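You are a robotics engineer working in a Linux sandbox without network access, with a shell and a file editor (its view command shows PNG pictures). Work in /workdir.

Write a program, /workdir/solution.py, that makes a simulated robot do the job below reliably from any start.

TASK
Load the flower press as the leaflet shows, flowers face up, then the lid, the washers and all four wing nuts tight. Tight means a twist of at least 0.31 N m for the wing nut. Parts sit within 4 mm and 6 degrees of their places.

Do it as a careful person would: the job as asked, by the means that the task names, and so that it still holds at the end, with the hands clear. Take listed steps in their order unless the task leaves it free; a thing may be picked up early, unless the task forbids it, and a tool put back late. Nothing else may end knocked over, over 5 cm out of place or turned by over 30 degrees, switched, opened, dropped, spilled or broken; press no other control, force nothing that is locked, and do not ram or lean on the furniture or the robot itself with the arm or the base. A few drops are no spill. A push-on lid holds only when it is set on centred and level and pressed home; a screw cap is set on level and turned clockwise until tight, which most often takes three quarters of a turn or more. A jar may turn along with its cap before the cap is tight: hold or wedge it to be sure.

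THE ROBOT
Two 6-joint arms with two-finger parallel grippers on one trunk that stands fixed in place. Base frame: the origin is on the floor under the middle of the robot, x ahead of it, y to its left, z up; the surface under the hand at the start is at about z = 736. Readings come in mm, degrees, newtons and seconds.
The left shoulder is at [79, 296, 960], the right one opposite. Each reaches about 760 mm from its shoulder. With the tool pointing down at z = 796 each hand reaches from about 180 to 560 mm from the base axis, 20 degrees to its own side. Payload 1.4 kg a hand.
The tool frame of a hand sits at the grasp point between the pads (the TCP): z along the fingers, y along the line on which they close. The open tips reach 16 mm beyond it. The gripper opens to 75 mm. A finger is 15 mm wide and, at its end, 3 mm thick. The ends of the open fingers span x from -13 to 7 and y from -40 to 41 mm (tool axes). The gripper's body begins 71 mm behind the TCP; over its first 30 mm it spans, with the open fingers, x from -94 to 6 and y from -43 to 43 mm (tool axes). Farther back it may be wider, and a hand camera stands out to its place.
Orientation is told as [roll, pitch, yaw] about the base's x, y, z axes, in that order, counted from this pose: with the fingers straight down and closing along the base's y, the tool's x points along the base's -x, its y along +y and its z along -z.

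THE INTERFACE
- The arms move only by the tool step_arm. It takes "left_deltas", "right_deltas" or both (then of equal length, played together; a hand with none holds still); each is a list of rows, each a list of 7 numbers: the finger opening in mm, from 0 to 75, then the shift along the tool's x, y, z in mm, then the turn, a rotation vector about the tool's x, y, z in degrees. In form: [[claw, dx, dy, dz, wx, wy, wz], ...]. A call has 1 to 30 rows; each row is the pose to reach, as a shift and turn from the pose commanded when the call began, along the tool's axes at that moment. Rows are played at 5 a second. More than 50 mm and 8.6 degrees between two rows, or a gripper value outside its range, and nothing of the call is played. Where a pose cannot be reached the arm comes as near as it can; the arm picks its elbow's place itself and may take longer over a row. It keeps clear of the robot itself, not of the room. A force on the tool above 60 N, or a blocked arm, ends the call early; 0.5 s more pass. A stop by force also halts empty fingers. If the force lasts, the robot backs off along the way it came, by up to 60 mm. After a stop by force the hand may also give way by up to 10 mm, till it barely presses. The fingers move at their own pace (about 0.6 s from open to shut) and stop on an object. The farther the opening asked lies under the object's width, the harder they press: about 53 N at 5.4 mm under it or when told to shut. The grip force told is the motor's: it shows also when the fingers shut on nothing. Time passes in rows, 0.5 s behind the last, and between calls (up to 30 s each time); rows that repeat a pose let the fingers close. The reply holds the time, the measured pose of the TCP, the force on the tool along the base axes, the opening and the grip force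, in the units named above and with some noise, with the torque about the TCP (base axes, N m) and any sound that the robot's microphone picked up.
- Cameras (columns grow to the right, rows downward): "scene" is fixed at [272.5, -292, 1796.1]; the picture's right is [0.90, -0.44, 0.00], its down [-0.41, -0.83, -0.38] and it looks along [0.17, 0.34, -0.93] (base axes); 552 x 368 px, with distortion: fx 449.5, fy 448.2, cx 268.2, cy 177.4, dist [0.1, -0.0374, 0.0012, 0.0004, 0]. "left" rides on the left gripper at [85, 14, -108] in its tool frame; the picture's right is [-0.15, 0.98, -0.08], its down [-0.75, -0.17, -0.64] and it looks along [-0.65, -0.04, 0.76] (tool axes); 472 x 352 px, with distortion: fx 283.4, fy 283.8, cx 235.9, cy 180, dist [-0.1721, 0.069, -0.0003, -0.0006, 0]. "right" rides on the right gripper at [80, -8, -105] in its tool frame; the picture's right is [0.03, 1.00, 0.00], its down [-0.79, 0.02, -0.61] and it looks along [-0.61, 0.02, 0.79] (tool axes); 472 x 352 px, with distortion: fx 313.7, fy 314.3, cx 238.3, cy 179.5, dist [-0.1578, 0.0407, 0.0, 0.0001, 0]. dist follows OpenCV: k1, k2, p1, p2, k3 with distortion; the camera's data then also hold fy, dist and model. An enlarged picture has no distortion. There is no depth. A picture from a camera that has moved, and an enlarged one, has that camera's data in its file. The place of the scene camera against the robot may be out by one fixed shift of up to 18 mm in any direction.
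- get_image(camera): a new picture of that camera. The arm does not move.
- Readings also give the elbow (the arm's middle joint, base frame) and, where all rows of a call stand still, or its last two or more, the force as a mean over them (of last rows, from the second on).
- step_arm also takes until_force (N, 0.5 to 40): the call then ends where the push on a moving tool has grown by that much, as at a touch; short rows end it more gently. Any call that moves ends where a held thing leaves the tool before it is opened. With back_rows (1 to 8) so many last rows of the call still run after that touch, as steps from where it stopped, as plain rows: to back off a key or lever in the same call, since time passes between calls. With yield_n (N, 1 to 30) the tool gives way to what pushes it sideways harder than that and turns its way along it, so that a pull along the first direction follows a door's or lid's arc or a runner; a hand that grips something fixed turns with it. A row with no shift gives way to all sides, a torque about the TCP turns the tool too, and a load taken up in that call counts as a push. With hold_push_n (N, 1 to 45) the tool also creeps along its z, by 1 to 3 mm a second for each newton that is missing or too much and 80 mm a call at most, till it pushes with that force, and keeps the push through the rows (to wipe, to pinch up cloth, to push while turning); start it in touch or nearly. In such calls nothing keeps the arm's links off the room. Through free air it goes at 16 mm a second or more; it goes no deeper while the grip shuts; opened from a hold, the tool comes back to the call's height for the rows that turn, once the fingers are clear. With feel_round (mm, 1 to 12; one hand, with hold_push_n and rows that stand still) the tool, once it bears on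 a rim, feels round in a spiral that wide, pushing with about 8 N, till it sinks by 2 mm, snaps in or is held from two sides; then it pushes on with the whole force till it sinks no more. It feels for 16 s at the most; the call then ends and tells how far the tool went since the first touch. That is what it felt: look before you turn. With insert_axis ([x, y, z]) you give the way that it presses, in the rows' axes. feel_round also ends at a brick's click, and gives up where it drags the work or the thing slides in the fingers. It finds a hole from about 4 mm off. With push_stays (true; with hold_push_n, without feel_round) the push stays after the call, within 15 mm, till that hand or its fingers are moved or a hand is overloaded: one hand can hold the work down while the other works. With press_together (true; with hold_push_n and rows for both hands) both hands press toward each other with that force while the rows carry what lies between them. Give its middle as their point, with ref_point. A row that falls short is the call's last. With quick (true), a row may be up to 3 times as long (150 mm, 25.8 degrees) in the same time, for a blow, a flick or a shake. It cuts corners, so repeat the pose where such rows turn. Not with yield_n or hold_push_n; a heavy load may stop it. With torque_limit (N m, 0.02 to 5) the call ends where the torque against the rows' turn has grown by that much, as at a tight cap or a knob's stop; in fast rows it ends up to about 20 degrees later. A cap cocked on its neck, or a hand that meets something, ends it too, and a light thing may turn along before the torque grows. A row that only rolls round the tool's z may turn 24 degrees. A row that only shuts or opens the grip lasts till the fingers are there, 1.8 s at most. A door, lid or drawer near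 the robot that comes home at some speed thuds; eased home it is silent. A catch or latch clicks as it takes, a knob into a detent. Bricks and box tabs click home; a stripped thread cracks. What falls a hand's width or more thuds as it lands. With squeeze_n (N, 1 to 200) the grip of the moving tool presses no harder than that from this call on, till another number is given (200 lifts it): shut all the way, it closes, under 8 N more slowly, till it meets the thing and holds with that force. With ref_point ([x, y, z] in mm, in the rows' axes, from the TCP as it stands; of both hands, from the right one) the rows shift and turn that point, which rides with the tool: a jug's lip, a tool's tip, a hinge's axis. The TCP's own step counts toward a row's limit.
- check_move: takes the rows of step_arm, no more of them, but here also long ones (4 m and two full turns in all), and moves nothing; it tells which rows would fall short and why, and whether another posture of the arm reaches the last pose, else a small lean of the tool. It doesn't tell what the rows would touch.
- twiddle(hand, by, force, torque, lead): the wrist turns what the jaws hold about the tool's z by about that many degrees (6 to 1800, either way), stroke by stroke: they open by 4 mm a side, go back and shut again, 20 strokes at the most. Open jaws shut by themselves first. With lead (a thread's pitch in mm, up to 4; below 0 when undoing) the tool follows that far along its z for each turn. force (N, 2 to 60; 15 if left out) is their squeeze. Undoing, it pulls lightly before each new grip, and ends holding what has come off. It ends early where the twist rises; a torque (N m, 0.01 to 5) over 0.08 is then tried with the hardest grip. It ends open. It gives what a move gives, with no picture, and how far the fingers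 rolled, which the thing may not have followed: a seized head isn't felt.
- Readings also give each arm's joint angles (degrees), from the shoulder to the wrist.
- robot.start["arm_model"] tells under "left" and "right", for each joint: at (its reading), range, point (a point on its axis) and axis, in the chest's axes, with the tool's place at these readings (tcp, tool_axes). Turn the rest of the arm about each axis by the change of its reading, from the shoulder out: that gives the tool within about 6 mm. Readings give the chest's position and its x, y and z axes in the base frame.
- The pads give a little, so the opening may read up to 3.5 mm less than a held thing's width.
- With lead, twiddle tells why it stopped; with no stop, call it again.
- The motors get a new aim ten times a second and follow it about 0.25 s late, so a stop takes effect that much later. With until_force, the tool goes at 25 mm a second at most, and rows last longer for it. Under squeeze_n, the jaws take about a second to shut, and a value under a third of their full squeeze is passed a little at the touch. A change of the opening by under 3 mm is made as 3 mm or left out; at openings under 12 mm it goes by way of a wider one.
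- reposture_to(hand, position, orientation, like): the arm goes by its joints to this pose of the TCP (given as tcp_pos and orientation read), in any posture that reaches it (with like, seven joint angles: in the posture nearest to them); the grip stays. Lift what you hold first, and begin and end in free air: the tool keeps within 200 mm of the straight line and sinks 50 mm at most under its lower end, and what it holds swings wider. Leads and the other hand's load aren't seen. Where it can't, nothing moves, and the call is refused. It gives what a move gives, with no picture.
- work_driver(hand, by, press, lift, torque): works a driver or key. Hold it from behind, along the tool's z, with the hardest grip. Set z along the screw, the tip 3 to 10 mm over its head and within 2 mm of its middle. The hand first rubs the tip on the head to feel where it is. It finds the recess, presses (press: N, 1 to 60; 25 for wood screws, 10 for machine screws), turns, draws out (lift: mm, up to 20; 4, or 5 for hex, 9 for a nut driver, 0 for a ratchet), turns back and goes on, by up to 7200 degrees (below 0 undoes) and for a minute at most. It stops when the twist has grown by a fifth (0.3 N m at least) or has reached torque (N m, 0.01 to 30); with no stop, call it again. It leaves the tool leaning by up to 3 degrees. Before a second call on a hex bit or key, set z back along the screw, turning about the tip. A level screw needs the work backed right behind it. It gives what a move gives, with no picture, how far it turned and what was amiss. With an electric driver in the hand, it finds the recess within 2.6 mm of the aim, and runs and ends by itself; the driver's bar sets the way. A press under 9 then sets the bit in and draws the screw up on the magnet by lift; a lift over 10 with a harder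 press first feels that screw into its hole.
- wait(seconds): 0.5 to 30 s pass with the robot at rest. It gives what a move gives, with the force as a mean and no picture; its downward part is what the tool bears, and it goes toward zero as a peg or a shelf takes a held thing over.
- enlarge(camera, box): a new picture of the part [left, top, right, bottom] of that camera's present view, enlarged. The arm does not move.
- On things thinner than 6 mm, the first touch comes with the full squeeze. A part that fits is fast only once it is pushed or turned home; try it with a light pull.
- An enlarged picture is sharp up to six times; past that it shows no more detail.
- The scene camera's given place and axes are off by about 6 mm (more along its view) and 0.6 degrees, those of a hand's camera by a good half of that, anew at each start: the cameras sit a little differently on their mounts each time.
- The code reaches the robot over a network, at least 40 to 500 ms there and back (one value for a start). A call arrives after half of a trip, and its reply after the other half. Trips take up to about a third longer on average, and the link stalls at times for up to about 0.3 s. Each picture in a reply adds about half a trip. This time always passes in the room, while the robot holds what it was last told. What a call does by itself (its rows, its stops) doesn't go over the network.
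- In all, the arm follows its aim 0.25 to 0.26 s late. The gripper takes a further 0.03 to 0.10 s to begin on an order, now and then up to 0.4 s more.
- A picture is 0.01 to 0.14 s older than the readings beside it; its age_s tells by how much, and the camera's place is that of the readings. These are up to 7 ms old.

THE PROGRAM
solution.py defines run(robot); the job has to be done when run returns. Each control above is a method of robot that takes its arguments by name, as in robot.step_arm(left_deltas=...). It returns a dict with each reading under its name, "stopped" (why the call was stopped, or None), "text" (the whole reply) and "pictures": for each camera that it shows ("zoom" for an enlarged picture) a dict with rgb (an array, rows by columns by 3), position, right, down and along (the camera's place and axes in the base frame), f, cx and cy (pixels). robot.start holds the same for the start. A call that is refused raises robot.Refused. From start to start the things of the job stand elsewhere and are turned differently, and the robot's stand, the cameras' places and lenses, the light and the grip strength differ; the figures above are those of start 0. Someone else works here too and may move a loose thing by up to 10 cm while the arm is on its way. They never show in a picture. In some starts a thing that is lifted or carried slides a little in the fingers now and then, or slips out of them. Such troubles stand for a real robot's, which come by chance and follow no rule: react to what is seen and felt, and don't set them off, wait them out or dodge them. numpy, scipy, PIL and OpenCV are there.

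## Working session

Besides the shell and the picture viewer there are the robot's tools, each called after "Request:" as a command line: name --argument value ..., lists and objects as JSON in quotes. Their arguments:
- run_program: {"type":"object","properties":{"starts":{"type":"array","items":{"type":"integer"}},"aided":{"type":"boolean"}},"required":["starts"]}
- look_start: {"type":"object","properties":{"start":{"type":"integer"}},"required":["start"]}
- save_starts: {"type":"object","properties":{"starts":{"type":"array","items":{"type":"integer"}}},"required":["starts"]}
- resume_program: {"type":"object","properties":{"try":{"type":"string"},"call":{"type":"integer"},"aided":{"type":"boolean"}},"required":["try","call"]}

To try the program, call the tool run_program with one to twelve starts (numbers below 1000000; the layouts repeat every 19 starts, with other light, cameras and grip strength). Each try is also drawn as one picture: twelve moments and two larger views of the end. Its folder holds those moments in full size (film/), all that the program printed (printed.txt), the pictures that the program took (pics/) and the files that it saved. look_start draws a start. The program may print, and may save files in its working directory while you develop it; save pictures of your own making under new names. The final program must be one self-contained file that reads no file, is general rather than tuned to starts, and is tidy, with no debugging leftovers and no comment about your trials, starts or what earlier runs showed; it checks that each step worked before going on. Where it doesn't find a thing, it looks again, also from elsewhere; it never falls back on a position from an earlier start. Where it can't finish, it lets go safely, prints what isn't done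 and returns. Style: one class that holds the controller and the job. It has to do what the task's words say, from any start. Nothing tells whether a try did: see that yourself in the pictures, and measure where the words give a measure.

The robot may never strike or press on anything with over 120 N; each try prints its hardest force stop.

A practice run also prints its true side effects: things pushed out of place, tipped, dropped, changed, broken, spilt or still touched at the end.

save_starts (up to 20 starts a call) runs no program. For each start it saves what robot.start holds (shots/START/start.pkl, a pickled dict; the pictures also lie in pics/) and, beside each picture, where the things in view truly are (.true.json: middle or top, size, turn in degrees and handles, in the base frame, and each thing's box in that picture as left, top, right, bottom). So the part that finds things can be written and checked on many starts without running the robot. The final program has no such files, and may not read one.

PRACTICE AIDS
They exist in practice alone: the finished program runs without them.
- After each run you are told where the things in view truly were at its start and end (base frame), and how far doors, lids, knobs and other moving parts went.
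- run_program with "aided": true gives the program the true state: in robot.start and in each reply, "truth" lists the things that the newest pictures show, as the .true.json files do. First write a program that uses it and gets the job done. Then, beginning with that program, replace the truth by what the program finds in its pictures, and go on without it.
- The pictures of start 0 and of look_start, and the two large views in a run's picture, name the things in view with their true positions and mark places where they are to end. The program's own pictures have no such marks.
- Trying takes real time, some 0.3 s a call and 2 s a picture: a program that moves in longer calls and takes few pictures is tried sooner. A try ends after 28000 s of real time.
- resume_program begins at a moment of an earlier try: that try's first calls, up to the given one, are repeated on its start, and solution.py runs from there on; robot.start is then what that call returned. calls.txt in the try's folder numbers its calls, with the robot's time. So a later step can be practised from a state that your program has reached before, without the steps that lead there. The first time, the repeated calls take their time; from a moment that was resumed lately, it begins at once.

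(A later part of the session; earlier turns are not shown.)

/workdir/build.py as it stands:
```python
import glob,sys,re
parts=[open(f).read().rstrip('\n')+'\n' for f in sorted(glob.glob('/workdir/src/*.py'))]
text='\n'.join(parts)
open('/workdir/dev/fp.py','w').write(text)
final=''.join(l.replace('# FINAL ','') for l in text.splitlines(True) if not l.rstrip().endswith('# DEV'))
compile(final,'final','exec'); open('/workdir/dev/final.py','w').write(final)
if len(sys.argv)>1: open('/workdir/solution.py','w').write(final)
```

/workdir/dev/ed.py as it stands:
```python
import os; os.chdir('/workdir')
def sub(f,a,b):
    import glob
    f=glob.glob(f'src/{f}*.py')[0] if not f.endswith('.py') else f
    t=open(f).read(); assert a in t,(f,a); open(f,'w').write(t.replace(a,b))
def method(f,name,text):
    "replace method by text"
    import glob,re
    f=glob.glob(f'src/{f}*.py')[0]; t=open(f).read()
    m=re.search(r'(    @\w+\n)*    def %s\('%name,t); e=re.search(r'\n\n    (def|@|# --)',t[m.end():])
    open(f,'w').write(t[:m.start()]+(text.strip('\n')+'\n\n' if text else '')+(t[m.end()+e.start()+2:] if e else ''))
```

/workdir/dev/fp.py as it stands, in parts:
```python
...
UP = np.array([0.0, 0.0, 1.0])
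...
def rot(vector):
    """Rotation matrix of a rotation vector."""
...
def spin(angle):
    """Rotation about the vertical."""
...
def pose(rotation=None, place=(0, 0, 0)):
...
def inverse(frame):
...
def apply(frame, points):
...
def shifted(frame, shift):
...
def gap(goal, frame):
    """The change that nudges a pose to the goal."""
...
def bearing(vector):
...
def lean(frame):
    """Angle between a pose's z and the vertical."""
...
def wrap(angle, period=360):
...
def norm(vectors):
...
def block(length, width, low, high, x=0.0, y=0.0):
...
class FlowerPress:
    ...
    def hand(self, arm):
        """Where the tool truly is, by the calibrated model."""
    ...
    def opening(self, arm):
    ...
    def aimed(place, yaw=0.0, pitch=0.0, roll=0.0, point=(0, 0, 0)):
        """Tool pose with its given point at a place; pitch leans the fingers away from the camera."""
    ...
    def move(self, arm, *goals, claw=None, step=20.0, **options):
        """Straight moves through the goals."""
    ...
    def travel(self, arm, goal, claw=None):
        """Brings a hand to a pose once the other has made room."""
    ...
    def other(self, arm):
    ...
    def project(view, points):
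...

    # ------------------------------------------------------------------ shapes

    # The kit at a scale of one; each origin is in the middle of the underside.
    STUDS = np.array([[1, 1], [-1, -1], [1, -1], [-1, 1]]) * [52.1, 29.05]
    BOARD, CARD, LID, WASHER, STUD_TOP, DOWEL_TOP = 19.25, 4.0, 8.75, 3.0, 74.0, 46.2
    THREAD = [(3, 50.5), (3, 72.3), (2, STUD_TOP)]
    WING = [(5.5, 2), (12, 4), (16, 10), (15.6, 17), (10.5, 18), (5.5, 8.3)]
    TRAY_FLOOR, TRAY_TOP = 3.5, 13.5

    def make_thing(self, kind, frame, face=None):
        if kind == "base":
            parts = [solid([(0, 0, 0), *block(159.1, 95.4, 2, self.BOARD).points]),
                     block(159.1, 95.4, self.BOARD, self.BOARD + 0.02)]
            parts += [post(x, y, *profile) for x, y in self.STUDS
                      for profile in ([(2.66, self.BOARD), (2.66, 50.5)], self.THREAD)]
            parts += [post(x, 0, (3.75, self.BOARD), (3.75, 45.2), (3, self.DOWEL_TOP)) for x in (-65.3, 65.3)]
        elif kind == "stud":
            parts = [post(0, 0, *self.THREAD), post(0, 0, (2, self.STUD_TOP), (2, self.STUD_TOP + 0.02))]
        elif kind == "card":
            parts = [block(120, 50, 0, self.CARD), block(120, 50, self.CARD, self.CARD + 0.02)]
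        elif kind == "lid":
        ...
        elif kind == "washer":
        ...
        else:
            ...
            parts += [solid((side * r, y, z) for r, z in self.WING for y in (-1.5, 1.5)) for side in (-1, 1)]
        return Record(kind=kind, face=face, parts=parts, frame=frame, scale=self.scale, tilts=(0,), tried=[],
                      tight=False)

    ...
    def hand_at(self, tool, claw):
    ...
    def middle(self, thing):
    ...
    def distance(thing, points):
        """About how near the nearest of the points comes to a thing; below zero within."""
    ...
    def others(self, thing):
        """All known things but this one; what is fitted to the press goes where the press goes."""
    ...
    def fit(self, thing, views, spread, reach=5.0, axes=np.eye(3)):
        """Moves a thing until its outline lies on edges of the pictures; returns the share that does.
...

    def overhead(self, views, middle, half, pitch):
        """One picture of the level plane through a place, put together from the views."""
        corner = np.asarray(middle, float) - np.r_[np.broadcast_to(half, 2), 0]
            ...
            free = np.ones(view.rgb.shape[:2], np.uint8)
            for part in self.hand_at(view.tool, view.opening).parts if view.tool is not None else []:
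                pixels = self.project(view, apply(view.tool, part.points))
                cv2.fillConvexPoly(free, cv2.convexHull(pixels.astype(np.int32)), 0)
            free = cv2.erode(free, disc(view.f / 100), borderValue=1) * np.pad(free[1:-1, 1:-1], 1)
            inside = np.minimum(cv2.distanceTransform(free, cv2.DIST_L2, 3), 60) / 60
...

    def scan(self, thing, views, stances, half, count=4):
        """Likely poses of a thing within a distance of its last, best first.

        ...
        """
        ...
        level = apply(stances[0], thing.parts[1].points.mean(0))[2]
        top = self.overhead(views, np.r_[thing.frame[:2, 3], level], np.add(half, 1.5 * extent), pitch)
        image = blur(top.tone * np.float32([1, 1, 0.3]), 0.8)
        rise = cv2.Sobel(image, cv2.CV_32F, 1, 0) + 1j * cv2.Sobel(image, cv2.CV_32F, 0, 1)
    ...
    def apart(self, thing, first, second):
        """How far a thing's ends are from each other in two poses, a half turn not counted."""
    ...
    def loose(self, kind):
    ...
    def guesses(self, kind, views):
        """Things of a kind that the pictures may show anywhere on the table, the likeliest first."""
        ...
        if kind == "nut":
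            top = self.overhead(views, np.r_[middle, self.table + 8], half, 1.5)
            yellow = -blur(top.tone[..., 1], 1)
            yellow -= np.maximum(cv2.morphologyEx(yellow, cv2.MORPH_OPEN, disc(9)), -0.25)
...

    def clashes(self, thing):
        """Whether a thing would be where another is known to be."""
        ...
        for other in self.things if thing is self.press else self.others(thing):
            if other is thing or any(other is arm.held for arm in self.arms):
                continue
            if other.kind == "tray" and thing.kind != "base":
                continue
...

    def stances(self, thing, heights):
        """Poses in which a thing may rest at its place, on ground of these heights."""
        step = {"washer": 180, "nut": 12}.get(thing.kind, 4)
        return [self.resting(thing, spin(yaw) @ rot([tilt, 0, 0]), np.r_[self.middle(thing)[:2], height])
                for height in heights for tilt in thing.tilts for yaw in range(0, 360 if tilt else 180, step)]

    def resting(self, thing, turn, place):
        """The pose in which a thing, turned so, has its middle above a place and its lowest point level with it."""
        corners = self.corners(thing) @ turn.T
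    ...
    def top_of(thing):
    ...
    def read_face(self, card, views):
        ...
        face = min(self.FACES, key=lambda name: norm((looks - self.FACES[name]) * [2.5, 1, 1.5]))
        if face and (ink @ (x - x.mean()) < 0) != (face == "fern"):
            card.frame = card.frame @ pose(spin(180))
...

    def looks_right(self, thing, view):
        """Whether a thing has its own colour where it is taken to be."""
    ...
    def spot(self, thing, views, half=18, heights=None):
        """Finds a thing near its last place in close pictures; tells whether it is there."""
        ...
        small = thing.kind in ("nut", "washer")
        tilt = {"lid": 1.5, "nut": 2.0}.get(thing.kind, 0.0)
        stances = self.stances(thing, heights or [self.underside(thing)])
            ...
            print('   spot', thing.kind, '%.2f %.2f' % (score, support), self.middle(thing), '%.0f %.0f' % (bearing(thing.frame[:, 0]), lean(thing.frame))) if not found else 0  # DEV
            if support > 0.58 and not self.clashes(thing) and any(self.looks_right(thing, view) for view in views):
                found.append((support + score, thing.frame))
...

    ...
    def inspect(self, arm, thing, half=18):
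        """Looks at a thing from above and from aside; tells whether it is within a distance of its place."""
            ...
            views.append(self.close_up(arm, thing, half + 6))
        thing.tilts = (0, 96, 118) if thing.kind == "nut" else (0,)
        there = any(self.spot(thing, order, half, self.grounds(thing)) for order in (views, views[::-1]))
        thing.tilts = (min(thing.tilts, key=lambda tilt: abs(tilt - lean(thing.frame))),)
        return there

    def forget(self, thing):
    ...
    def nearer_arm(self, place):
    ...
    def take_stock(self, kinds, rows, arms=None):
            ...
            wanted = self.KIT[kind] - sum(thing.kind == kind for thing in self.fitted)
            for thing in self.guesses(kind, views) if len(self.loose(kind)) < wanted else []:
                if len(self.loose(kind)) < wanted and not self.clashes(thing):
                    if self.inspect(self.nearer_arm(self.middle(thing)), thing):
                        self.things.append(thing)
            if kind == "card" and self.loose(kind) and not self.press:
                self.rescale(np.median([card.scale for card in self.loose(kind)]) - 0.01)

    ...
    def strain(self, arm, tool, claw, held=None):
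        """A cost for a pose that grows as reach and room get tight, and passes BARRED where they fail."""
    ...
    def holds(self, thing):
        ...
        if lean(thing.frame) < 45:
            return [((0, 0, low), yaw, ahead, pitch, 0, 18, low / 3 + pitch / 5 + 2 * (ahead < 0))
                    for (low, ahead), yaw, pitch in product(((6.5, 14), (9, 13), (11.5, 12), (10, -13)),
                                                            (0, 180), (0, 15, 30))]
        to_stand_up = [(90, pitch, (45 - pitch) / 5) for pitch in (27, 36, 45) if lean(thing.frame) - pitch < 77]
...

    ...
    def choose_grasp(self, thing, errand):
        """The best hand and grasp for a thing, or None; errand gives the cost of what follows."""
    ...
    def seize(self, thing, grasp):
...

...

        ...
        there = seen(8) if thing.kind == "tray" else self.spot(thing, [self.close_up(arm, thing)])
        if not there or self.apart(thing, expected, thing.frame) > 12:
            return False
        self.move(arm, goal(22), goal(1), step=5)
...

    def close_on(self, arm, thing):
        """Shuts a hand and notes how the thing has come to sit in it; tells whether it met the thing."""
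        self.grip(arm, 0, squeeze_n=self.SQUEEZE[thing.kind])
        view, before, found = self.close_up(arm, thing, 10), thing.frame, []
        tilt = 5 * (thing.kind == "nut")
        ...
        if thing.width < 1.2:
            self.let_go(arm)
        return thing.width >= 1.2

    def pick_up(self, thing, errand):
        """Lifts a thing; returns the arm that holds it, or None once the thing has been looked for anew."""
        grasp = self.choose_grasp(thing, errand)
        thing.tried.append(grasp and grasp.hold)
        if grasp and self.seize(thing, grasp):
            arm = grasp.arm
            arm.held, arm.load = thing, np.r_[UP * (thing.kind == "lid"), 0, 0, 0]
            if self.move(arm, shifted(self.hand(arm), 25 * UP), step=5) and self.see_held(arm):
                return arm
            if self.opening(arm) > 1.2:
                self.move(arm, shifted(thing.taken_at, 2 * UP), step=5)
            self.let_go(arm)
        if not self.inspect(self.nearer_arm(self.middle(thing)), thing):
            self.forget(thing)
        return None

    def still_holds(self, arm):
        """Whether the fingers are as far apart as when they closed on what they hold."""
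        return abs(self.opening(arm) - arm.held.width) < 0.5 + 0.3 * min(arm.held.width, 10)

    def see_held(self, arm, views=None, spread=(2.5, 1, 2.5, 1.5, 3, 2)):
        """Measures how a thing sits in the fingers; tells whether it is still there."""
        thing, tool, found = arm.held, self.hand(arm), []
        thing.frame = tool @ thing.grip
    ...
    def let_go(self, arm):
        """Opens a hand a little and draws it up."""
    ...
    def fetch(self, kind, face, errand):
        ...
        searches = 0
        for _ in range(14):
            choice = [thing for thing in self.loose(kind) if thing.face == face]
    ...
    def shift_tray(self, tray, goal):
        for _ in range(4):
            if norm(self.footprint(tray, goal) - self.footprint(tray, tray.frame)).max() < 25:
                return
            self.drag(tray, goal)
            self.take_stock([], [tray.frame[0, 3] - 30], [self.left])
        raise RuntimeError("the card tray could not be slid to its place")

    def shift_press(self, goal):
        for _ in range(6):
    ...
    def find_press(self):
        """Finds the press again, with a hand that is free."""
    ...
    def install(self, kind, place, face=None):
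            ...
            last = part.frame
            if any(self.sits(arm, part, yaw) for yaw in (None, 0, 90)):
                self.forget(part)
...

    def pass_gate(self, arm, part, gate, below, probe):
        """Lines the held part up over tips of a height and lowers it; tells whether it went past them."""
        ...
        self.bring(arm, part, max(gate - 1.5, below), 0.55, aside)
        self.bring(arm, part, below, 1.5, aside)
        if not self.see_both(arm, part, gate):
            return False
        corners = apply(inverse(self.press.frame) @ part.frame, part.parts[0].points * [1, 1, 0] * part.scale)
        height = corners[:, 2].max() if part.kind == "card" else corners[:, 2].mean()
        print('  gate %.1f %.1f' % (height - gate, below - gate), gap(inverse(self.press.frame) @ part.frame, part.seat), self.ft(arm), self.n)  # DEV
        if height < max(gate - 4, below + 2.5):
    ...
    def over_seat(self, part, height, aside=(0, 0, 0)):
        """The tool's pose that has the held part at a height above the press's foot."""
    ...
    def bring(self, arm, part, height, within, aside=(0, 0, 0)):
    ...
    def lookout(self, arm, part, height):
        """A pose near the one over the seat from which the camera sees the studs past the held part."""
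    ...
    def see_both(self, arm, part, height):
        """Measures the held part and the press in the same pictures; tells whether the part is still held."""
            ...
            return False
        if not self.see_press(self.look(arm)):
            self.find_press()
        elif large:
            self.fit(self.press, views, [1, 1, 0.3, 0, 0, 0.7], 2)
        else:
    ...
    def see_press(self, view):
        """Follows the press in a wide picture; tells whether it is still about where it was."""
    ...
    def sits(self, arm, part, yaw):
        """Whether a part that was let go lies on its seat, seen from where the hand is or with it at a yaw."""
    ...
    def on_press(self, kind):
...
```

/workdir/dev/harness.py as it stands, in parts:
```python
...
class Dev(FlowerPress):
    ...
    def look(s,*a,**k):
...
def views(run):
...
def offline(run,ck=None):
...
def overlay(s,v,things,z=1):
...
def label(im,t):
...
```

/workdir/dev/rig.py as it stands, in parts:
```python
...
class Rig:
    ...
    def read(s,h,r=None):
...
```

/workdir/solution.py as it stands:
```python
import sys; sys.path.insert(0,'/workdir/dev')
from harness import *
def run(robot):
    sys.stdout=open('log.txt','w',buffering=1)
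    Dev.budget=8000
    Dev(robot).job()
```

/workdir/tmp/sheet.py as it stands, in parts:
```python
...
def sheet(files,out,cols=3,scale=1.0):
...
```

```bash
cd /workdir && for k in nut washer; do cat runs/028_start*/log.txt runs/024_start*/log.txt | grep "spot $k" | awk '$4>0.55{printf "%.2f/%.2f\n",$4,$3}' | sort | uniq -c | awk '{printf "%s ", $2} END{print ""}' | cut -c1-1500; done; sed -n '/CK nut 816/,/CK nut 1025/p' runs/028_start2/log.txt | grep -vE "settled|bring|off|stud" | cut -c1-130 | head -60
```

```text
0.56/0.27 0.56/0.30 0.56/0.31 0.56/0.33 0.57/0.24 0.58/0.25 0.58/0.26 0.58/0.29 0.58/0.31 0.58/0.32 0.58/0.46 0.59/0.26 0.59/0.31 0.59/0.36 0.60/0.27 0.61/0.26 0.61/0.27 0.61/0.28 0.62/0.31 0.62/0.35 0.62/0.40 0.63/0.23 0.63/0.31 0.63/0.56 0.64/0.34 0.66/0.36 0.66/0.37 0.66/0.41 0.67/0.37 0.67/0.39 0.68/0.38 0.68/0.39 0.68/0.40 0.69/0.36 0.69/0.38 0.69/0.39 0.69/0.40 0.69/0.53 0.70/0.32 0.70/0.34 0.70/0.38 0.71/0.37 0.71/0.38 0.72/0.63 0.73/0.33 0.73/0.47 0.74/0.45 0.75/0.45 0.77/0.53 0.78/0.42 0.78/0.48 0.79/0.56 0.80/0.32 0.80/0.64 0.81/0.33 0.81/0.41 0.81/0.53 0.81/0.62 0.82/0.38 0.82/0.44 0.82/0.53 0.82/0.56 0.82/0.63 0.82/0.64 0.83/0.58 0.83/0.62 0.83/0.65 0.84/0.37 0.84/0.57 0.85/0.39 0.85/0.52 0.85/0.61 0.85/0.65 0.86/0.34 0.86/0.44 0.86/0.60 0.86/0.61 0.87/0.40 0.87/0.41 0.87/0.45 0.87/0.50 0.87/0.58 0.87/0.64 0.88/0.36 0.88/0.49 0.89/0.34 0.89/0.39 0.89/0.40 0.89/0.44 0.89/0.48 0.89/0.52 0.89/0.53 0.89/0.54 0.89/0.56 0.89/0.57 0.89/0.58 0.89/0.63 0.89/0.64 0.90/0.37 0.90/0.42 0.90/0.45 0.90/0.46 0.90/0.48 0.90/0.56 0.90/0.58 0.90/0.61 0.90/0.68 0.91/0.34 0.91/0.49 0.91/0.50 0.91/0.52 0.91/0.53 0.91/0.55 0.91/0.57 0.91/0.60 0.92/0.36 0.92/0.38 0.92/0.39 0.92/0.43 0.92/0.44 0.92/0.45 0.92/0.53 0.92/0.54 0.92/0.57 0.92/0.62 0.93/0.37 0.93/0.39 0.93/0.47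 0.93/0.52 0.93/0.67 0.94/0.44 0.94/0.50 0.95/0.61 
0.56/0.68 0.57/0.76 0.58/0.73 0.59/0.71 0.59/0.72 0.59/0.73 0.59/0.75 0.59/0.76 0.60/0.67 0.61/0.75 0.62/0.75 0.63/0.70 0.64/0.73 0.65/0.68 0.68/0.70 0.75/0.69 0.76/0.74 0.80/0.68 0.81/0.75 0.81/0.77 0.82/0.48 0.83/0.64 0.83/0.67 0.83/0.70 0.83/0.75 0.84/0.51 0.84/0.69 0.84/0.75 0.85/0.54 0.85/0.55 0.85/0.70 0.85/0.78 0.86/0.52 0.86/0.55 0.86/0.68 0.86/0.76 0.86/0.78 0.87/0.50 0.87/0.51 0.87/0.52 0.87/0.56 0.88/0.44 0.88/0.47 0.88/0.48 0.88/0.51 0.88/0.52 0.88/0.72 0.88/0.74 0.89/0.44 0.89/0.49 0.89/0.50 0.89/0.52 0.89/0.53 0.90/0.47 0.90/0.48 0.90/0.51 0.91/0.46 0.91/0.54 0.91/0.58 0.92/0.48 0.92/0.52 0.93/0.49 
CK nut 816 t=1209 real=1209
grasp nut [399.08 -62.4  744.76] None
   spot nut 0.38 0.68 [398.56 -64.1  744.81] 92 93
grasp nut [ 361.36 -135.73  743.26] ('right', [(0, 0, 13), 90, 0, 20, 0], 39, '17.4')
   spot nut 0.63 0.89 [ 359.62 -133.25  742.29] -24 122
  seized 31.8 [ 0.33  0.26  1.78 -0.28  0.31 -0.6 ]
   held 0.93 1 [-0.16  0.1   0.25 -0.73  0.25 -0.62] 31.8
  berth 96 0.0 1 (np.float64(8.546054809775772), array([ 340.1 , -379.59,  758.62]), -91.0666624104899)
   spot nut 0.65 0.83 [ 341.89 -375.92  743.38] 178 115
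grasp nut [ 341.89 -375.92  743.38] ('right', [(0, 0, 13), 90, 0, 45, 0], 45, '5.7')
   spot nut 0.55 0.91 [ 341.29 -378.88  742.51] 180 118
  seized 31.8 [-0.51  0.97  0.16  0.06 -0.13  1.63]
   held 0.95 1 [-0.76  0.1   1.   -0.53 -0.49 -0.24] 31.8
  berth 41 0.0 1 (np.float64(8.546054809775772), array([ 339.53, -385.04,  763.07]), -89.08394382711938)
   spot nut 0.45 0.87 [ 340.29 -388.71  746.68] 177 1
grasp nut [ 340.29 -388.71  746.68] ('right', [(0, 0, 6.5), 180, 14, 0, 0], 18, '8.2')
   spot nut 0.42 0.90 [ 340.79 -388.54  746.68] 177 1
  seized 2.8 [-0.77  0.17  0.46 -0.14  0.43  0.39]
   held 0.93 1 [-0.02  0.02 -0.03  0.85 -0.04 -0.72] 2.8
   held 0.95 1 [-0.27  0.09  0.69 -0.08 -0.02  0.07] 2.8
   held 0.95 1 [-0.15 -0.    0.32  0.08 -0.03  0.2 ] 2.8
   held 0.96 1 [ 0.28 -0.06 -0.73  0.44 -0.5  -0.73] 2.8
  gate -8.1 -9.0 [-0.05  0.23  1.14 -0.41  0.69  0.66] [-0.5  -0.5   1.3   0.02 -0.06  0.  ] 916
   nut 0.95 0.96 [-52.61 -28.7   65.46] 75.2 press [341.89  -3.56 736.09] 56.5 921
CK nut 922 t=1373 real=1366
grasp nut [ 402.97 -224.04  746.21] None
   spot nut 0.45 0.75 [ 400.22 -223.45  746.62] 160 117
grasp nut [398.56 -64.1  744.81] None
   spot nut 0.41 0.66 [399.31 -64.21 745.01] 93 92
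grasp nut [ 400.22 -223.45  746.62] ('right', [(0, 0, 9), 180, 0, 0, 0], 30.0, '23.0')
   spot nut 0.58 0.87 [ 401.95 -224.45  746.41] 161 118
  seized 13.8 [ 0.56 -0.77  5.58  0.2   0.18 35.42]
   held 0.80 1 [-2.26  2.6   2.44  1.45  3.71 -4.83] 13.8
  berth 118 0.0 2 (np.float64(9.27945770296584), array([ 338.38, -384.93,  757.58]), 29.070363196996645)
   spot nut 0.46 0.58 [ 340.14 -380.48  743.44] -168 117
   spot nut 0.36 0.59 [ 341.07 -379.64  744.29] -157 95
grasp nut [ 341.07 -379.64  744.29] ('right', [(0, 0, 13), 90, 0, 45, 0], 45, '7.0')
   spot nut 0.35 0.62 [ 340.4  -382.44  743.25] -161 99
  seized 31.5 [-1.56 -0.4   0.34  0.37  0.61  8.32]
   held 0.72 1 [-0.86 -0.22  1.24 -0.1  -0.8   1.4 ] 31.5
  berth 20 0.2 0 (np.float64(3.6571428571428575), array([ 342.68, -375.95,  761.92]), 94.48322897662705)
  [983 step_arm] ['stopped in row 10 (right hand): the held thing left the tool; the commanded pose is now the measured one']
   spot nut 0.37 0.66 [ 325.34 -410.35  746.88] -56 2
grasp nut [ 325.34 -410.35  746.88] ('right', [(0, 0, 6.5), 0, 14, 0, 0], 18, '8.6')
   spot nut 0.37 0.93 [ 326.63 -409.68  746.79] -55 0
  seized 2.8 [ 0.38 -0.79  0.6   0.14  0.05 -0.07]
   held 0.95 1 [-0.46  0.    0.58 -0.47 -2.76  0.04] 2.8
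   held 0.95 1 [-0.49  0.05  1.12  0.63 -0.12 -0.42] 2.8
   held 0.95 1 [-0.09 -0.02  0.1  -0.07 -0.17  0.22] 2.8
   held 0.95 1 [ 0.12 -0.03 -0.32  0.04 -0.1   0.02] 2.8
  gate -7.8 -9.0 [ 0.75  0.04  1.5  -0.12  0.12  0.63] [-0.5  -0.3   1.8  -0.06 -0.02 -0.01] 1019
   nut 0.95 0.98 [ 51.57 -28.92  65.36] -119.3 press [342.52  -4.03 736.19] 56.0 1024
CK nut 1025 t=1532 real=1518
```

```bash
cd /workdir && cat > tmp/a.py <<'E'
import sys; sys.path.insert(0,'dev'); sys.path.insert(0,'tmp')
from harness import *
from sheet import sheet
V=views('028_start2'); s=offline('028_start2',922)
ims=[]
for ks,place in (([k for k in V if 950<k<982 and V[k].opening>70],(340,-380)),([k for k in V if 1025<k<1031],(398,-63))):
  print(ks)
  for k in ks:
    n=s.make_thing('nut',pose(None,[*place,s.table])); n.tilts=(0,96,118); s.things=[t for t in s.things if t.kind!='nut']
    s.spot(n,[V[k]],25,[s.table]); print(k,s.middle(n),bearing(n.frame[:,0]),lean(n.frame),[ (t['centre'],t['yaw'],t['tilt']) for t in V[k].truth if t['name']=='wing nut'], V[k].angles)
    ims.append(label(overlay(s,V[k],[n]),str(k)))
sheet(ims,'tmp/s.png',2,1)
E
python3 tmp/a.py
```

```text
[953, 955]
   spot nut 0.44 0.73 [ 340.66 -380.96  744.27] -166 94
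953 [ 340.66 -380.96  744.27] -166.43512377420188 94.49317115700411 [([394.0, -76.0, 744.0], 87.0, 96), ([324.0, -391.0, 744.0], -168.0, 96), ([331.0, -76.0, 814.0], 129.0, 0), ([346.0, 45.0, 814.0], 128.0, 0)] [  5.74   7.05 122.88  57.16 111.38 -80.23]
   spot nut 0.39 0.61 [ 340.59 -379.68  743.44] -173 116
955 [ 340.59 -379.68  743.44] -172.67816437866568 115.63107299974935 [([394.0, -76.0, 744.0], 87.0, 96), ([324.0, -391.0, 744.0], -168.0, 96), ([331.0, -76.0, 814.0], 129.0, 0), ([346.0, 45.0, 814.0], 128.0, 0)] [ -9.55   6.32 118.72  59.26  94.53  -5.67]
[1027, 1029]
   spot nut 0.38 0.73 [397.66 -63.85 744.34] 91 94
1027 [397.66 -63.85 744.34] 91.40302048169025 93.90850749566025 [([394.0, -76.0, 744.0], 87.0, 96), ([395.0, 10.0, 814.0], 115.0, 0), ([332.0, -76.0, 814.0], 129.0, 0), ([347.0, 45.0, 814.0], 128.0, 0)] [ 14.63  24.35 101.88  49.91  65.31 108.85]
   spot nut 0.62 0.83 [399.73 -61.44 744.58] 86 93
1029 [399.73 -61.44 744.58] 85.81891158010718 92.84786996832058 [([394.0, -76.0, 744.0], 87.0, 96), ([395.0, 10.0, 814.0], 115.0, 0), ([332.0, -76.0, 814.0], 129.0, 0), ([347.0, 45.0, 814.0], 128.0, 0)] [22.73 30.89 87.75 63.59 73.97 23.56]
```

View /workdir/tmp/s.png

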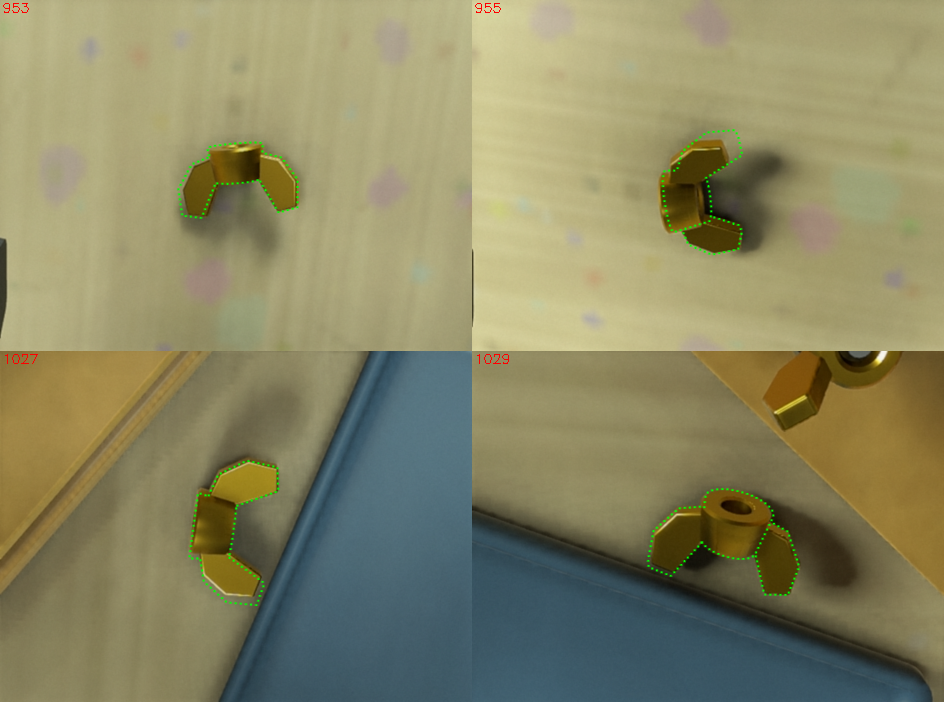

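```bash
cd /workdir && cp -r src /tmp/src_bak6 && python3 - <<'E'
import sys; sys.path.insert(0,'/workdir/dev')
from ed import *
# masking of the press in searches
sub('50','''    def overhead(self, views, middle, half, pitch):
        """One picture of the level plane through a place, put together from the views."""''',
'''    def overhead(self, views, middle, half, pitch, screen=None):
        """One picture of the level plane through a place, from the views without the hand and a screening thing."""''')
sub('50','''            for part in self.hand_at(view.tool, view.opening).parts if view.tool is not None else []:
                pixels = self.project(view, apply(view.tool, part.points))
                cv2.fillConvexPoly(free, cv2.convexHull(pixels.astype(np.int32)), 0)
''','''            for thing in filter(None, (self.hand_at(view.tool, view.opening), screen)):
                for part in thing.parts:
                    pixels = self.project(view, apply(thing.frame, part.points * thing.scale))
                    cv2.fillConvexPoly(free, cv2.convexHull(pixels.astype(np.int32)), 0)
''')
sub('50','''        top = self.overhead(views, np.r_[thing.frame[:2, 3], level], np.add(half, 1.5 * extent), pitch)
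''','''        low = thing is not self.press and max(frame[2, 3] for frame in stances) < self.table + 17
        top = self.overhead(views, np.r_[thing.frame[:2, 3], level], np.add(half, 1.5 * extent), pitch,
                            low and self.press_bulk())
''')
sub('50','''    def scan(self, thing, views, stances, half, count=4):''','''    def press_bulk(self):
        """The room that the press takes up, once it is known."""
        if not self.press:
            return None
        height = self.top_of(self.press) - self.table if self.on_press("lid") else self.BOARD
        return Record(parts=[block(163, 99, 0, height / self.scale)], frame=self.press.frame, scale=self.scale)

    def scan(self, thing, views, stances, half, count=4):''')
sub('50','''        height = self.top_of(self.press) - self.table if self.on_press("lid") else self.BOARD
        return Record(parts=[block(163, 99, 0, height / self.scale)], frame=self.press.frame, scale=self.scale)''',
'''        height = self.press.parts[1].points[:, 2].max()
        return Record(parts=[block(163, 99, 0, height)], frame=self.press.frame, scale=self.scale)''')
sub('55','''half, 1.5)
            yellow''','''half, 1.5, self.press_bulk())
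            yellow''')
sub('55','''            if other is thing or any(other is arm.held for arm in self.arms):
                continue
''','''            if other is thing or (thing is self.press and other.frame[2, 3] > self.table + 17):
                continue
''')
method('55','stances','''
    def stances(self, thing, heights):
        """Poses in which a thing may rest at its place, on ground of these heights."""
        step = {"washer": 180, "nut": 12}.get(thing.kind, 4)
        turns = [spin(yaw) @ rot([tilt, 0, 0]) @ spin(roll)
                 for tilt, roll in thing.rests for yaw in range(0, 360 if tilt else 180, step)]
        return [self.resting(thing, turn, np.r_[self.middle(thing)[:2], height]) for height in heights for turn in turns]
''')
sub('35','tilts=(0,), tried=[],','rests=[(0, 0)], tried=[],')
sub('35','''    TRAY_FLOOR, TRAY_TOP''','''    NUT_RESTS = [(0, 0), (96, 0), (96, -20), (96, 20), (118, 0)]
    TRAY_FLOOR, TRAY_TOP''')
sub('55','''        thing.tilts = (0, 96, 118) if thing.kind == "nut" else (0,)
''','''        if thing.kind == "nut":
            thing.rests = self.NUT_RESTS
''')
sub('55','''        thing.tilts = (min(thing.tilts, key=lambda tilt: abs(tilt - lean(thing.frame))),)
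''','''        tilt = min((tilt for tilt, _ in thing.rests), key=lambda tilt: abs(tilt - lean(thing.frame)))
        thing.rests = [rest for rest in thing.rests if rest[0] == tilt]
''')
sub('55','''{"lid": 1.5, "nut": 2.0}''','''{"lid": 1.5, "nut": 3.0}''')
sub('55','''            if support > 0.58 and not self.clashes(thing) and any(self.looks_right(thing, view) for view in views):''',
'''            sure = support > max(0.58, small * (0.95 - score))
            if sure and not self.clashes(thing) and any(self.looks_right(thing, view) for view in views):''')
sub('55','''        if face and (ink @''','''        if face not in (None, "spacer") and (ink @''')
sub('55','''                    if self.inspect(self.nearer_arm(self.middle(thing)), thing):
                        self.things.append(thing)
''','''                    if self.inspect(self.nearer_arm(self.middle(thing)), thing, 25):
                        self.things.append(thing)
''')
sub('55','''            for thing in self.guesses(kind, views) if len(self.loose(kind)) < wanted else []:
''','''            on_lid = [self.make_thing(kind, self.press.frame @ pose(None, [x, y, 60]))
                      for x, y in product((-52, 0, 52), (-20, 20)) if self.on_press("lid")]
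            for thing in self.guesses(kind, views) + on_lid if len(self.loose(kind)) < wanted else []:
''')
# grasping
sub('60','''            return [((0, 0, low), yaw, ahead, pitch, 0, 18, low / 3 + pitch / 5 + 2 * (ahead < 0))
                    for (low, ahead), yaw, pitch in product(((6.5, 14), (9, 13), (11.5, 12), (10, -13)),
                                                            (0, 180), (0, 15, 30))]''',
'''            return [((0, 0, low), yaw, ahead, pitch, 0, 18, low / 3 + pitch / 5)
                    for (low, ahead), yaw, pitch in product(((6.5, 14), (9, 13), (11.5, 12)), (0, 180), (0, 15, 30))]''')
sub('60','''        if not there or self.apart(thing, expected, thing.frame) > 12:
''','''        if not there or self.apart(thing, expected, thing.frame) > 12 or thing.frame[:, 0] @ expected[:, 0] < 0:
''')
sub('60','''        self.grip(arm, 0, squeeze_n=self.SQUEEZE[thing.kind])
''','''        for rows in (4, 1, 1, 1):
            if self.opening(arm) - self.grip(arm, 0, rows, squeeze_n=self.SQUEEZE[thing.kind]) < 0.5:
                break
''')
sub('60','''            self.let_go(arm)
        if not self.inspect(self.nearer_arm(self.middle(thing)), thing):
            self.forget(thing)
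        return None
''','''            self.let_go(arm)
        elif thing.kind in ("nut", "washer") and thing.tried[-2:] == [None, None]:
            self.draw_clear(thing)
        if not self.inspect(self.nearer_arm(self.middle(thing)), thing, 30):
            self.forget(thing)
        return None

    def draw_clear(self, thing):
        """Draws a small thing that no grasp fits into the open, with the fingertips on top of it."""
        place, last, choices = self.middle(thing), thing.frame, [(self.BARRED, None, None, None)]
        for way in (40 * spin(angle)[:, 0] for angle in range(0, 360, 20)):
            lane = place + 5 * UP * (thing.kind == "washer") + np.outer((0.3, 0.6, 1, 1.3), way)
            thing.frame = shifted(last, way)
            if min(self.distance(other, lane) for other in self.others(thing)) > 4:
                stuck = self.choose_grasp(thing, lambda *_: 0) is None
                for arm, yaw, pitch in product(self.arms, range(0, 360, 30), (0, 25, 50)):
                    tool = self.aimed(place + 3 * UP, yaw, pitch, point=(min(pitch, 6), 0, 16))
                    cost = sum(self.strain(arm, shifted(tool, shift), 6, thing) for shift in (0, way))
                    choices.append((cost + 40 * stuck + pitch / 5 + way[0] / 10, arm, shifted(tool, -7 * UP), way))
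        _, arm, tool, way = min(choices, key=lambda choice: choice[0])
        thing.frame = last
        print('draw', '%.1f' % _, way, tool is not None and (bearing(-tool[:, 0]), lean(tool)))  # DEV
        if arm and self.travel(arm, shifted(tool, 30 * UP), 6):
            self.move(arm, tool, shifted(tool, way), shifted(tool, way + 30 * UP), step=4)
            thing.frame = shifted(last, 0.6 * way)
''')
sub('60',"for _ in range(14):","for _ in range(20):")
# loading
sub('80','''            if any(self.sits(arm, part, yaw) for yaw in (None, 0, 90)):''',
'''            arrived = norm(gap(last, self.press.frame @ part.seat)[:2]) < 15
            if arrived and any(self.sits(arm, part, yaw) for yaw in (None, 0, 90)):''')
sub('80','''        for _ in range(4):
            before = self.press.frame
            self.travel(arm, self.lookout(arm, part, gates[0]))
            if not self.see_both(arm, part, gates[0]):
                return False
            if norm(gap(self.press.frame, before)) < 6:
                break
''','''        if not self.approach(arm, part, gates[0]):
            return False
''')
sub('80','''    def pass_gate(self''','''    def approach(self, arm, part, height):
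        """Carries the held part to where the press shows past it; tells whether both are seen there."""
        for _ in range(4):
            before = self.press.frame
            self.travel(arm, self.lookout(arm, part, height))
            part.frame = self.hand(arm) @ part.grip
            if not self.still_holds(arm):
                return False
            if not self.see_press(self.look(arm)):
                self.find_press()
            elif norm(gap(self.press.frame, before)) < 6:
                self.press.sighted = self.press.frame
                return self.see_both(arm, part, height)
        return False

    def pass_gate(self''')
sub('80','''        self.bring(arm, part, below, 1.5, aside)
''','''        self.bring(arm, part, below, 1.5, aside)
        if part.kind == "lid" and (self.hand(arm) - self.over_seat(part, below))[2, 3] > 5:
            spiral = [aside + spin(45 * k)[:, 0] * (1 + k / 10) for k in range(25)]
            self.move(arm, *(self.over_seat(part, below, shift) for shift in spiral + [aside]))
            print('   stirred', gap(self.over_seat(part, below), self.hand(arm)))  # DEV
''')
sub('80','''        if not self.see_press(self.look(arm)):
            self.find_press()
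        elif large:
''','''        if part.kind == "lid":
            self.press.frame = self.press.sighted
            self.fit(self.press, views + [self.look(arm)], [0.7, 0.7, 0.2, 0, 0, 0.3], 2.5)
        elif not self.see_press(self.look(arm)):
            return False
        elif large:
''')
E
python3 build.py; cat > tmp/a.py <<'E'
import sys,re; sys.path.insert(0,'dev'); sys.path.insert(0,'tmp')
from harness import *
import io,contextlib
def tf(v,name):
    t=[t for t in v.truth if name in t['name']]
    return pose(spin(t[0]['yaw']),t[0]['centre']) if t else None
for i in (1,2,3,4,5,6,8):
    run=f'028_start{i}'; L=open(f'runs/{run}/log.txt').read()
    a=int(re.search(r'CK STEP load_cards (\d+)',L)[1]); b=min(int(re.search(r'CK lid (\d+)',L)[1]),a+120)
    s=offline(run,a); V=views(run); lid=s.loose('lid')[0]; arm=s.right; lid.rests=[(0,0)]
    ks=[k for k in V if a<k<b]
    P0=s.press.frame; grip=None; first=None; B=None; R=[]
    for k in ks:
        v=V[k]; wide=v.f<330 and norm(v.tool[:2,3]-P0[:2,3])<110
        B=tf(v,'base') if tf(v,'base') is not None else B
        if v.opening<30 and grip is None:
            with contextlib.redirect_stdout(io.StringIO()): s.spot(lid,[v])
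            grip=inverse(v.tool)@lid.frame
        if grip is None or v.opening>30: continue
        lid.frame=v.tool@grip
        if wide:
            s.fit(lid,[V[k-2],V[k-1]],(2.5,1,2.5,1.5,3,2),4,v.tool); grip=inverse(v.tool)@lid.frame
            T=inverse(B)@tf(v,'lid'); flip=1 if B[:,0]@P0[:,0]>0 else -1
            true=np.r_[T[:2,3]*flip,wrap(bearing(T[:,0]),180)]
            def est(P): 
                E=inverse(P)@lid.frame; return np.r_[apply(E,[0,0,16])[:2],wrap(bearing(E[:,0]),180)]-true
            if first is None:
                s.fit(s.press,[v],[3,3,1,0,0,2],6); first=s.press.frame; continue
            r=[est(first)]
            for sp,re_ in (([0.7,0.7,0.2,0,0,0.3],2.5),([0.3,0.3,0.1,0,0,0.15],2.0)):
                s.press.frame=first; s.fit(s.press,[V[k-2],V[k-1],v],sp,re_); r.append(est(s.press.frame))
            R.append(r)
    R=np.array(R); print(i,*['%s max %.1f |'%(R[:,j].mean(0),norm(R[:,j,:2]).max()) for j in range(3)])
E
python3 tmp/a.py
```

```text
1 [-0.17  0.19  0.42] max 1.7 | [-0.41 -0.28  0.56] max 1.3 | [-0.29  0.02  0.42] max 1.3 |
2 [0.81 1.59 0.87] max 2.2 | [-0.    0.31  0.73] max 0.6 | [0.44 0.83 0.69] max 1.2 |
3 [ 1.18 -0.34 -0.04] max 1.7 | [ 0.84 -0.2  -0.17] max 1.1 | [ 0.94 -0.23 -0.13] max 1.3 |
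4 [-0.03  0.43 -0.53] max 0.8 | [ 0.26  0.21 -0.29] max 0.7 | [ 0.14  0.28 -0.43] max 0.7 |
5 [-0.01  0.76 -0.17] max 1.5 | [-0.17  0.36 -0.12] max 1.0 | [-0.11  0.49 -0.15] max 1.1 |
6 [-1.63  0.41 -0.23] max 2.2 | [-1.19 -0.22 -0.38] max 1.7 | [-1.43  0.12 -0.31] max 2.0 |
8 [-0.78  0.19 -0.  ] max 1.4 | [-0.1  0.2 -0.2] max 1.0 | [-0.49  0.18 -0.15] max 1.2 |
```

```bash
cd /workdir && wc -l src/*.py && cat src/85_screw.py
```

```text
   128 src/00_head.py
   129 src/10_arm.py
   177 src/20_motion.py
    82 src/30_camera.py
   121 src/35_shapes.py
   210 src/40_calibrate.py
   156 src/50_fit.py
    46 src/52_leaflet.py
   203 src/55_find.py
   256 src/60_hands.py
   119 src/70_arrange.py
   183 src/80_load.py
   147 src/85_screw.py
    92 src/90_job.py
  2049 total
    # ------------------------------------------------------------------ turning the nuts

    # Heights of a nut when set on its stud, just short of its washer and home; the read twist to stop at, in N m.
    STARTED, SNUG, HOME, TIGHT = 65.0, 60.3, 59.0, 0.62

    def see_nut(self, arm, nut):
        """Measures a nut's height and turn on its stud; tells whether it is on the stud."""
        stud = self.make_thing("stud", self.press.frame @ pose(None, nut.seat[:3, 3] * [1, 1, 0]))
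        nut.frame = self.press.frame @ nut.seat
        view, found = self.close_up(arm, nut, 6), []
        for yaw in sorted(range(-90, 90, 15), key=abs):
            nut.frame = self.press.frame @ nut.seat @ pose(spin(yaw))
            found.append((self.fit(nut, [view], [1, 1, 0, 0, 0, 6], 3), nut.frame))
            if found[-1][0] > 0.82:
                break
        support, nut.frame = max(found, key=lambda pair: pair[0])
        if support < 0.68 or not self.looks_right(nut, view):
            print('   no nut %.2f' % support)  # DEV
            return False
        tip = self.fit(stud, [view], [0.7, 0.7, 0, 0, 0, 0], 1.5)
        ray = nut.frame[:3, 3] + 9 * UP - view.frame[:3, 3]
        nut.frame = shifted(nut.frame, ray * ((stud.frame - nut.frame)[:2, 3] @ ray[:2]) / (ray[:2] @ ray[:2]))
        seat = inverse(self.press.frame) @ nut.frame
        print('   nut %.2f %.2f' % (support, tip), seat[:3, 3] / self.scale, '%.1f' % bearing(seat[:, 0]), 'press', self.press.frame[:3, 3], '%.1f' % bearing(self.press.frame[:, 0]), self.n)  # DEV
        if norm(self.STUDS * self.scale - seat[:2, 3]).min() > 3:
            return False
        nut.seat = seat
        return True

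    def astride(self, nut, yaw, height=0):
        """The tool's pose with a finger on either side of a nut's hub."""
        return self.aimed(apply(self.press.frame, nut.seat[:3, 3]) + height * UP, yaw, point=(0, 0, 18.5))

    def stroke(self, arm, nut):
        """The yaws at which a hand begins and ends a stroke on a nut."""
        yaws = bearing(self.press.frame[:3, 3] - arm.shoulder) + np.arange(135, -136, -3)
        yaws = [yaw for yaw in yaws if self.solve(arm, self.astride(nut, yaw))[1] > 8]
        if len(yaws) < 30:
            raise RuntimeError("the press has got out of the hands' reach")
        return yaws[0] - (yaws[0] - bearing((self.press.frame @ nut.seat)[:, 0])) % 180, yaws[-1]

    def wind(self, arm, start, goal, pace):
        """Link angles along a straight move in which the hand turns the way that its wrist allows."""
        facing = bearing(goal[:3, 3] - arm.shoulder)
        turn = wrap(bearing(-start[:, 0]) - facing) - wrap(bearing(-goal[:, 0]) - facing)
        back = np.r_[(start - goal)[:3, 3], 0, 0, turn]
        shares = np.linspace(1, 0, int(np.abs(back).max() / pace) + 2)[1:]
        return [self.solve(arm, nudged(goal, back * share))[0] for share in shares]

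    def brace(self, arm):
        """Holds shut fingers beside an end of the press, so that it cannot turn along with a nut."""
        frame = self.press.frame @ pose(spin(90 - 90 * arm.side * np.sign(self.press.frame[1, 0])))
        place = apply(frame, np.array([58, -48, 56]) * self.scale - [0, 4.5, 0])
        slant = np.clip(wrap(78 * arm.side - bearing(frame[:, 0])), -45, -3)
        goal = self.aimed(place, bearing(frame[:, 0]) + slant, -50, point=(7, 0, 16))
        if norm(gap(goal, self.hand(arm))[:3]) > 15:
            self.travel(arm, shifted(goal, -12 * frame[:3, 1]), 0)
        if norm(gap(goal, self.hand(arm))[:3]) > 3:
            self.move(arm, goal, step=3)

    def hover(self, arm, nut, braced):
        """Winds the open hand back above a nut and looks; returns the next stroke, or None if no nut is there."""
        for _ in range(6):
            if braced:
                self.brace(self.other(arm))
            elif not self.other(arm).parked:
                self.park(self.other(arm))
            first, last = self.stroke(arm, nut)
            here, above = self.hand(arm), self.astride(nut, first, 20)
            if norm(gap(above, here)[:2]) < 75 and lean(here) > 170:
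                lifted = shifted(here, UP * (above - here)[2, 3])
                self.drive(arm, self.line(arm, here, lifted, 10) + self.wind(arm, lifted, above, 20), 42)
            else:
                self.cross(arm, above, 42)
            if not (self.see_press(self.look(arm)) and self.see_nut(arm, nut)):
                self.find_press()
                self.shift_press(self.press_site(*self.FOR_TURNING))
                continue
            first += wrap(bearing(nut.frame[:, 0]) - first, 180)
            goal = self.astride(nut, first, 20)
            if norm(gap(goal, above)) < 12 and self.solve(arm, goal)[1] > 2:
                return first, last
        self.fitted = [part for part in self.fitted if part is not nut]
        return None

    def take_hub(self, arm, nut, yaw):
        self.move(arm, self.astride(nut, yaw, 17), self.astride(nut, yaw), step=6)
        self.settle(arm, self.astride(nut, yaw), (0, 0, 14), within=1.0, angle=2, tries=3)
        print('  hub', self.grip(arm, 0, squeeze_n=200), '%.0f' % yaw, self.n)  # DEV
        # FINAL self.grip(arm, 0, squeeze_n=200)

    def turn_to(self, arm, nut, yaw, pace):
        """Turns the gripped nut until the hand is at a yaw; returns the twist that is felt then."""
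        self.drive(arm, self.wind(arm, self.hand(arm), self.astride(nut, yaw), pace))
        nut.seat = pose(spin(yaw - bearing(self.press.frame[:, 0])), nut.seat[:3, 3])
        print('   turned %.0f' % yaw, gap(self.astride(nut, yaw), self.hand(arm)), self.opening(arm), self.ft(arm), self.hand(self.other(arm))[:2, 3])  # DEV
        return self.now[arm.name + "_ft_torque"][2]

    def run_down(self, arm, nut):
        """Screws a nut down until it is about to meet its washer."""
        for _ in range(30):
            stroke = self.hover(arm, nut, braced=False)
            if not stroke or nut.seat[2, 3] < self.SNUG * self.scale:
                return
            self.take_hub(arm, nut, stroke[0])
            twist = self.turn_to(arm, nut, stroke[1], 13)
            self.grip(arm, 42, 2)
            if twist > 0.22:
                return
        raise RuntimeError("a wing nut does not go down its stud")

    def lean_in(self, arm, twist):
        """Lets the hand on a nut and the one that braces take up a twist together."""
        push = self.press.frame[:3, 1] * arm.side * np.sign(self.press.frame[1, 0]) * twist / 0.12
        rows = {}
        for each, load in ((arm, np.r_[push, -twist * UP]), (self.other(arm), np.r_[-push, 0, 0, 0])):
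            q = self.joints_for(each, each.aim)[0] + self.effort(each, each.q, load - each.load)
            aim = self.chain(each, np.clip(q, *(each.range + [0.3, -0.3]).T))[0]
            rows[each.name + "_deltas"] = [self.row(each, each.claw, aim)]
            each.aim, each.load = aim, load
        if self.call("step_arm", quick=True, **rows)["stopped"]:
            for each in self.arms:
                self.anchor(each)

    def tighten(self, arm, nut):
        """Turns a nut on, in ever shorter steps, until its twist is well past what counts as tight."""
        twist = 0.0
        for _ in range(16):
            stroke = self.hover(arm, nut, braced=True)
            if not stroke:
                return
            if twist > self.TIGHT:
                nut.tight = nut.seat[2, 3] < (self.HOME + 1.5) * self.scale
                if nut.tight:
                    return
                twist = 0.0
            yaw, last = stroke
            self.take_hub(arm, nut, yaw)
            while yaw > last and twist <= self.TIGHT:
                if twist - 0.2 > -arm.load[5]:
                    self.lean_in(arm, twist - 0.12)
                yaw = max(last, yaw - np.clip(80 * (self.TIGHT - twist), 7, 45))
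                twist = self.turn_to(arm, nut, yaw, 7)
            self.lean_in(arm, 0.0)
            self.grip(arm, 42, 2)
        raise RuntimeError("a wing nut does not get tight")
```

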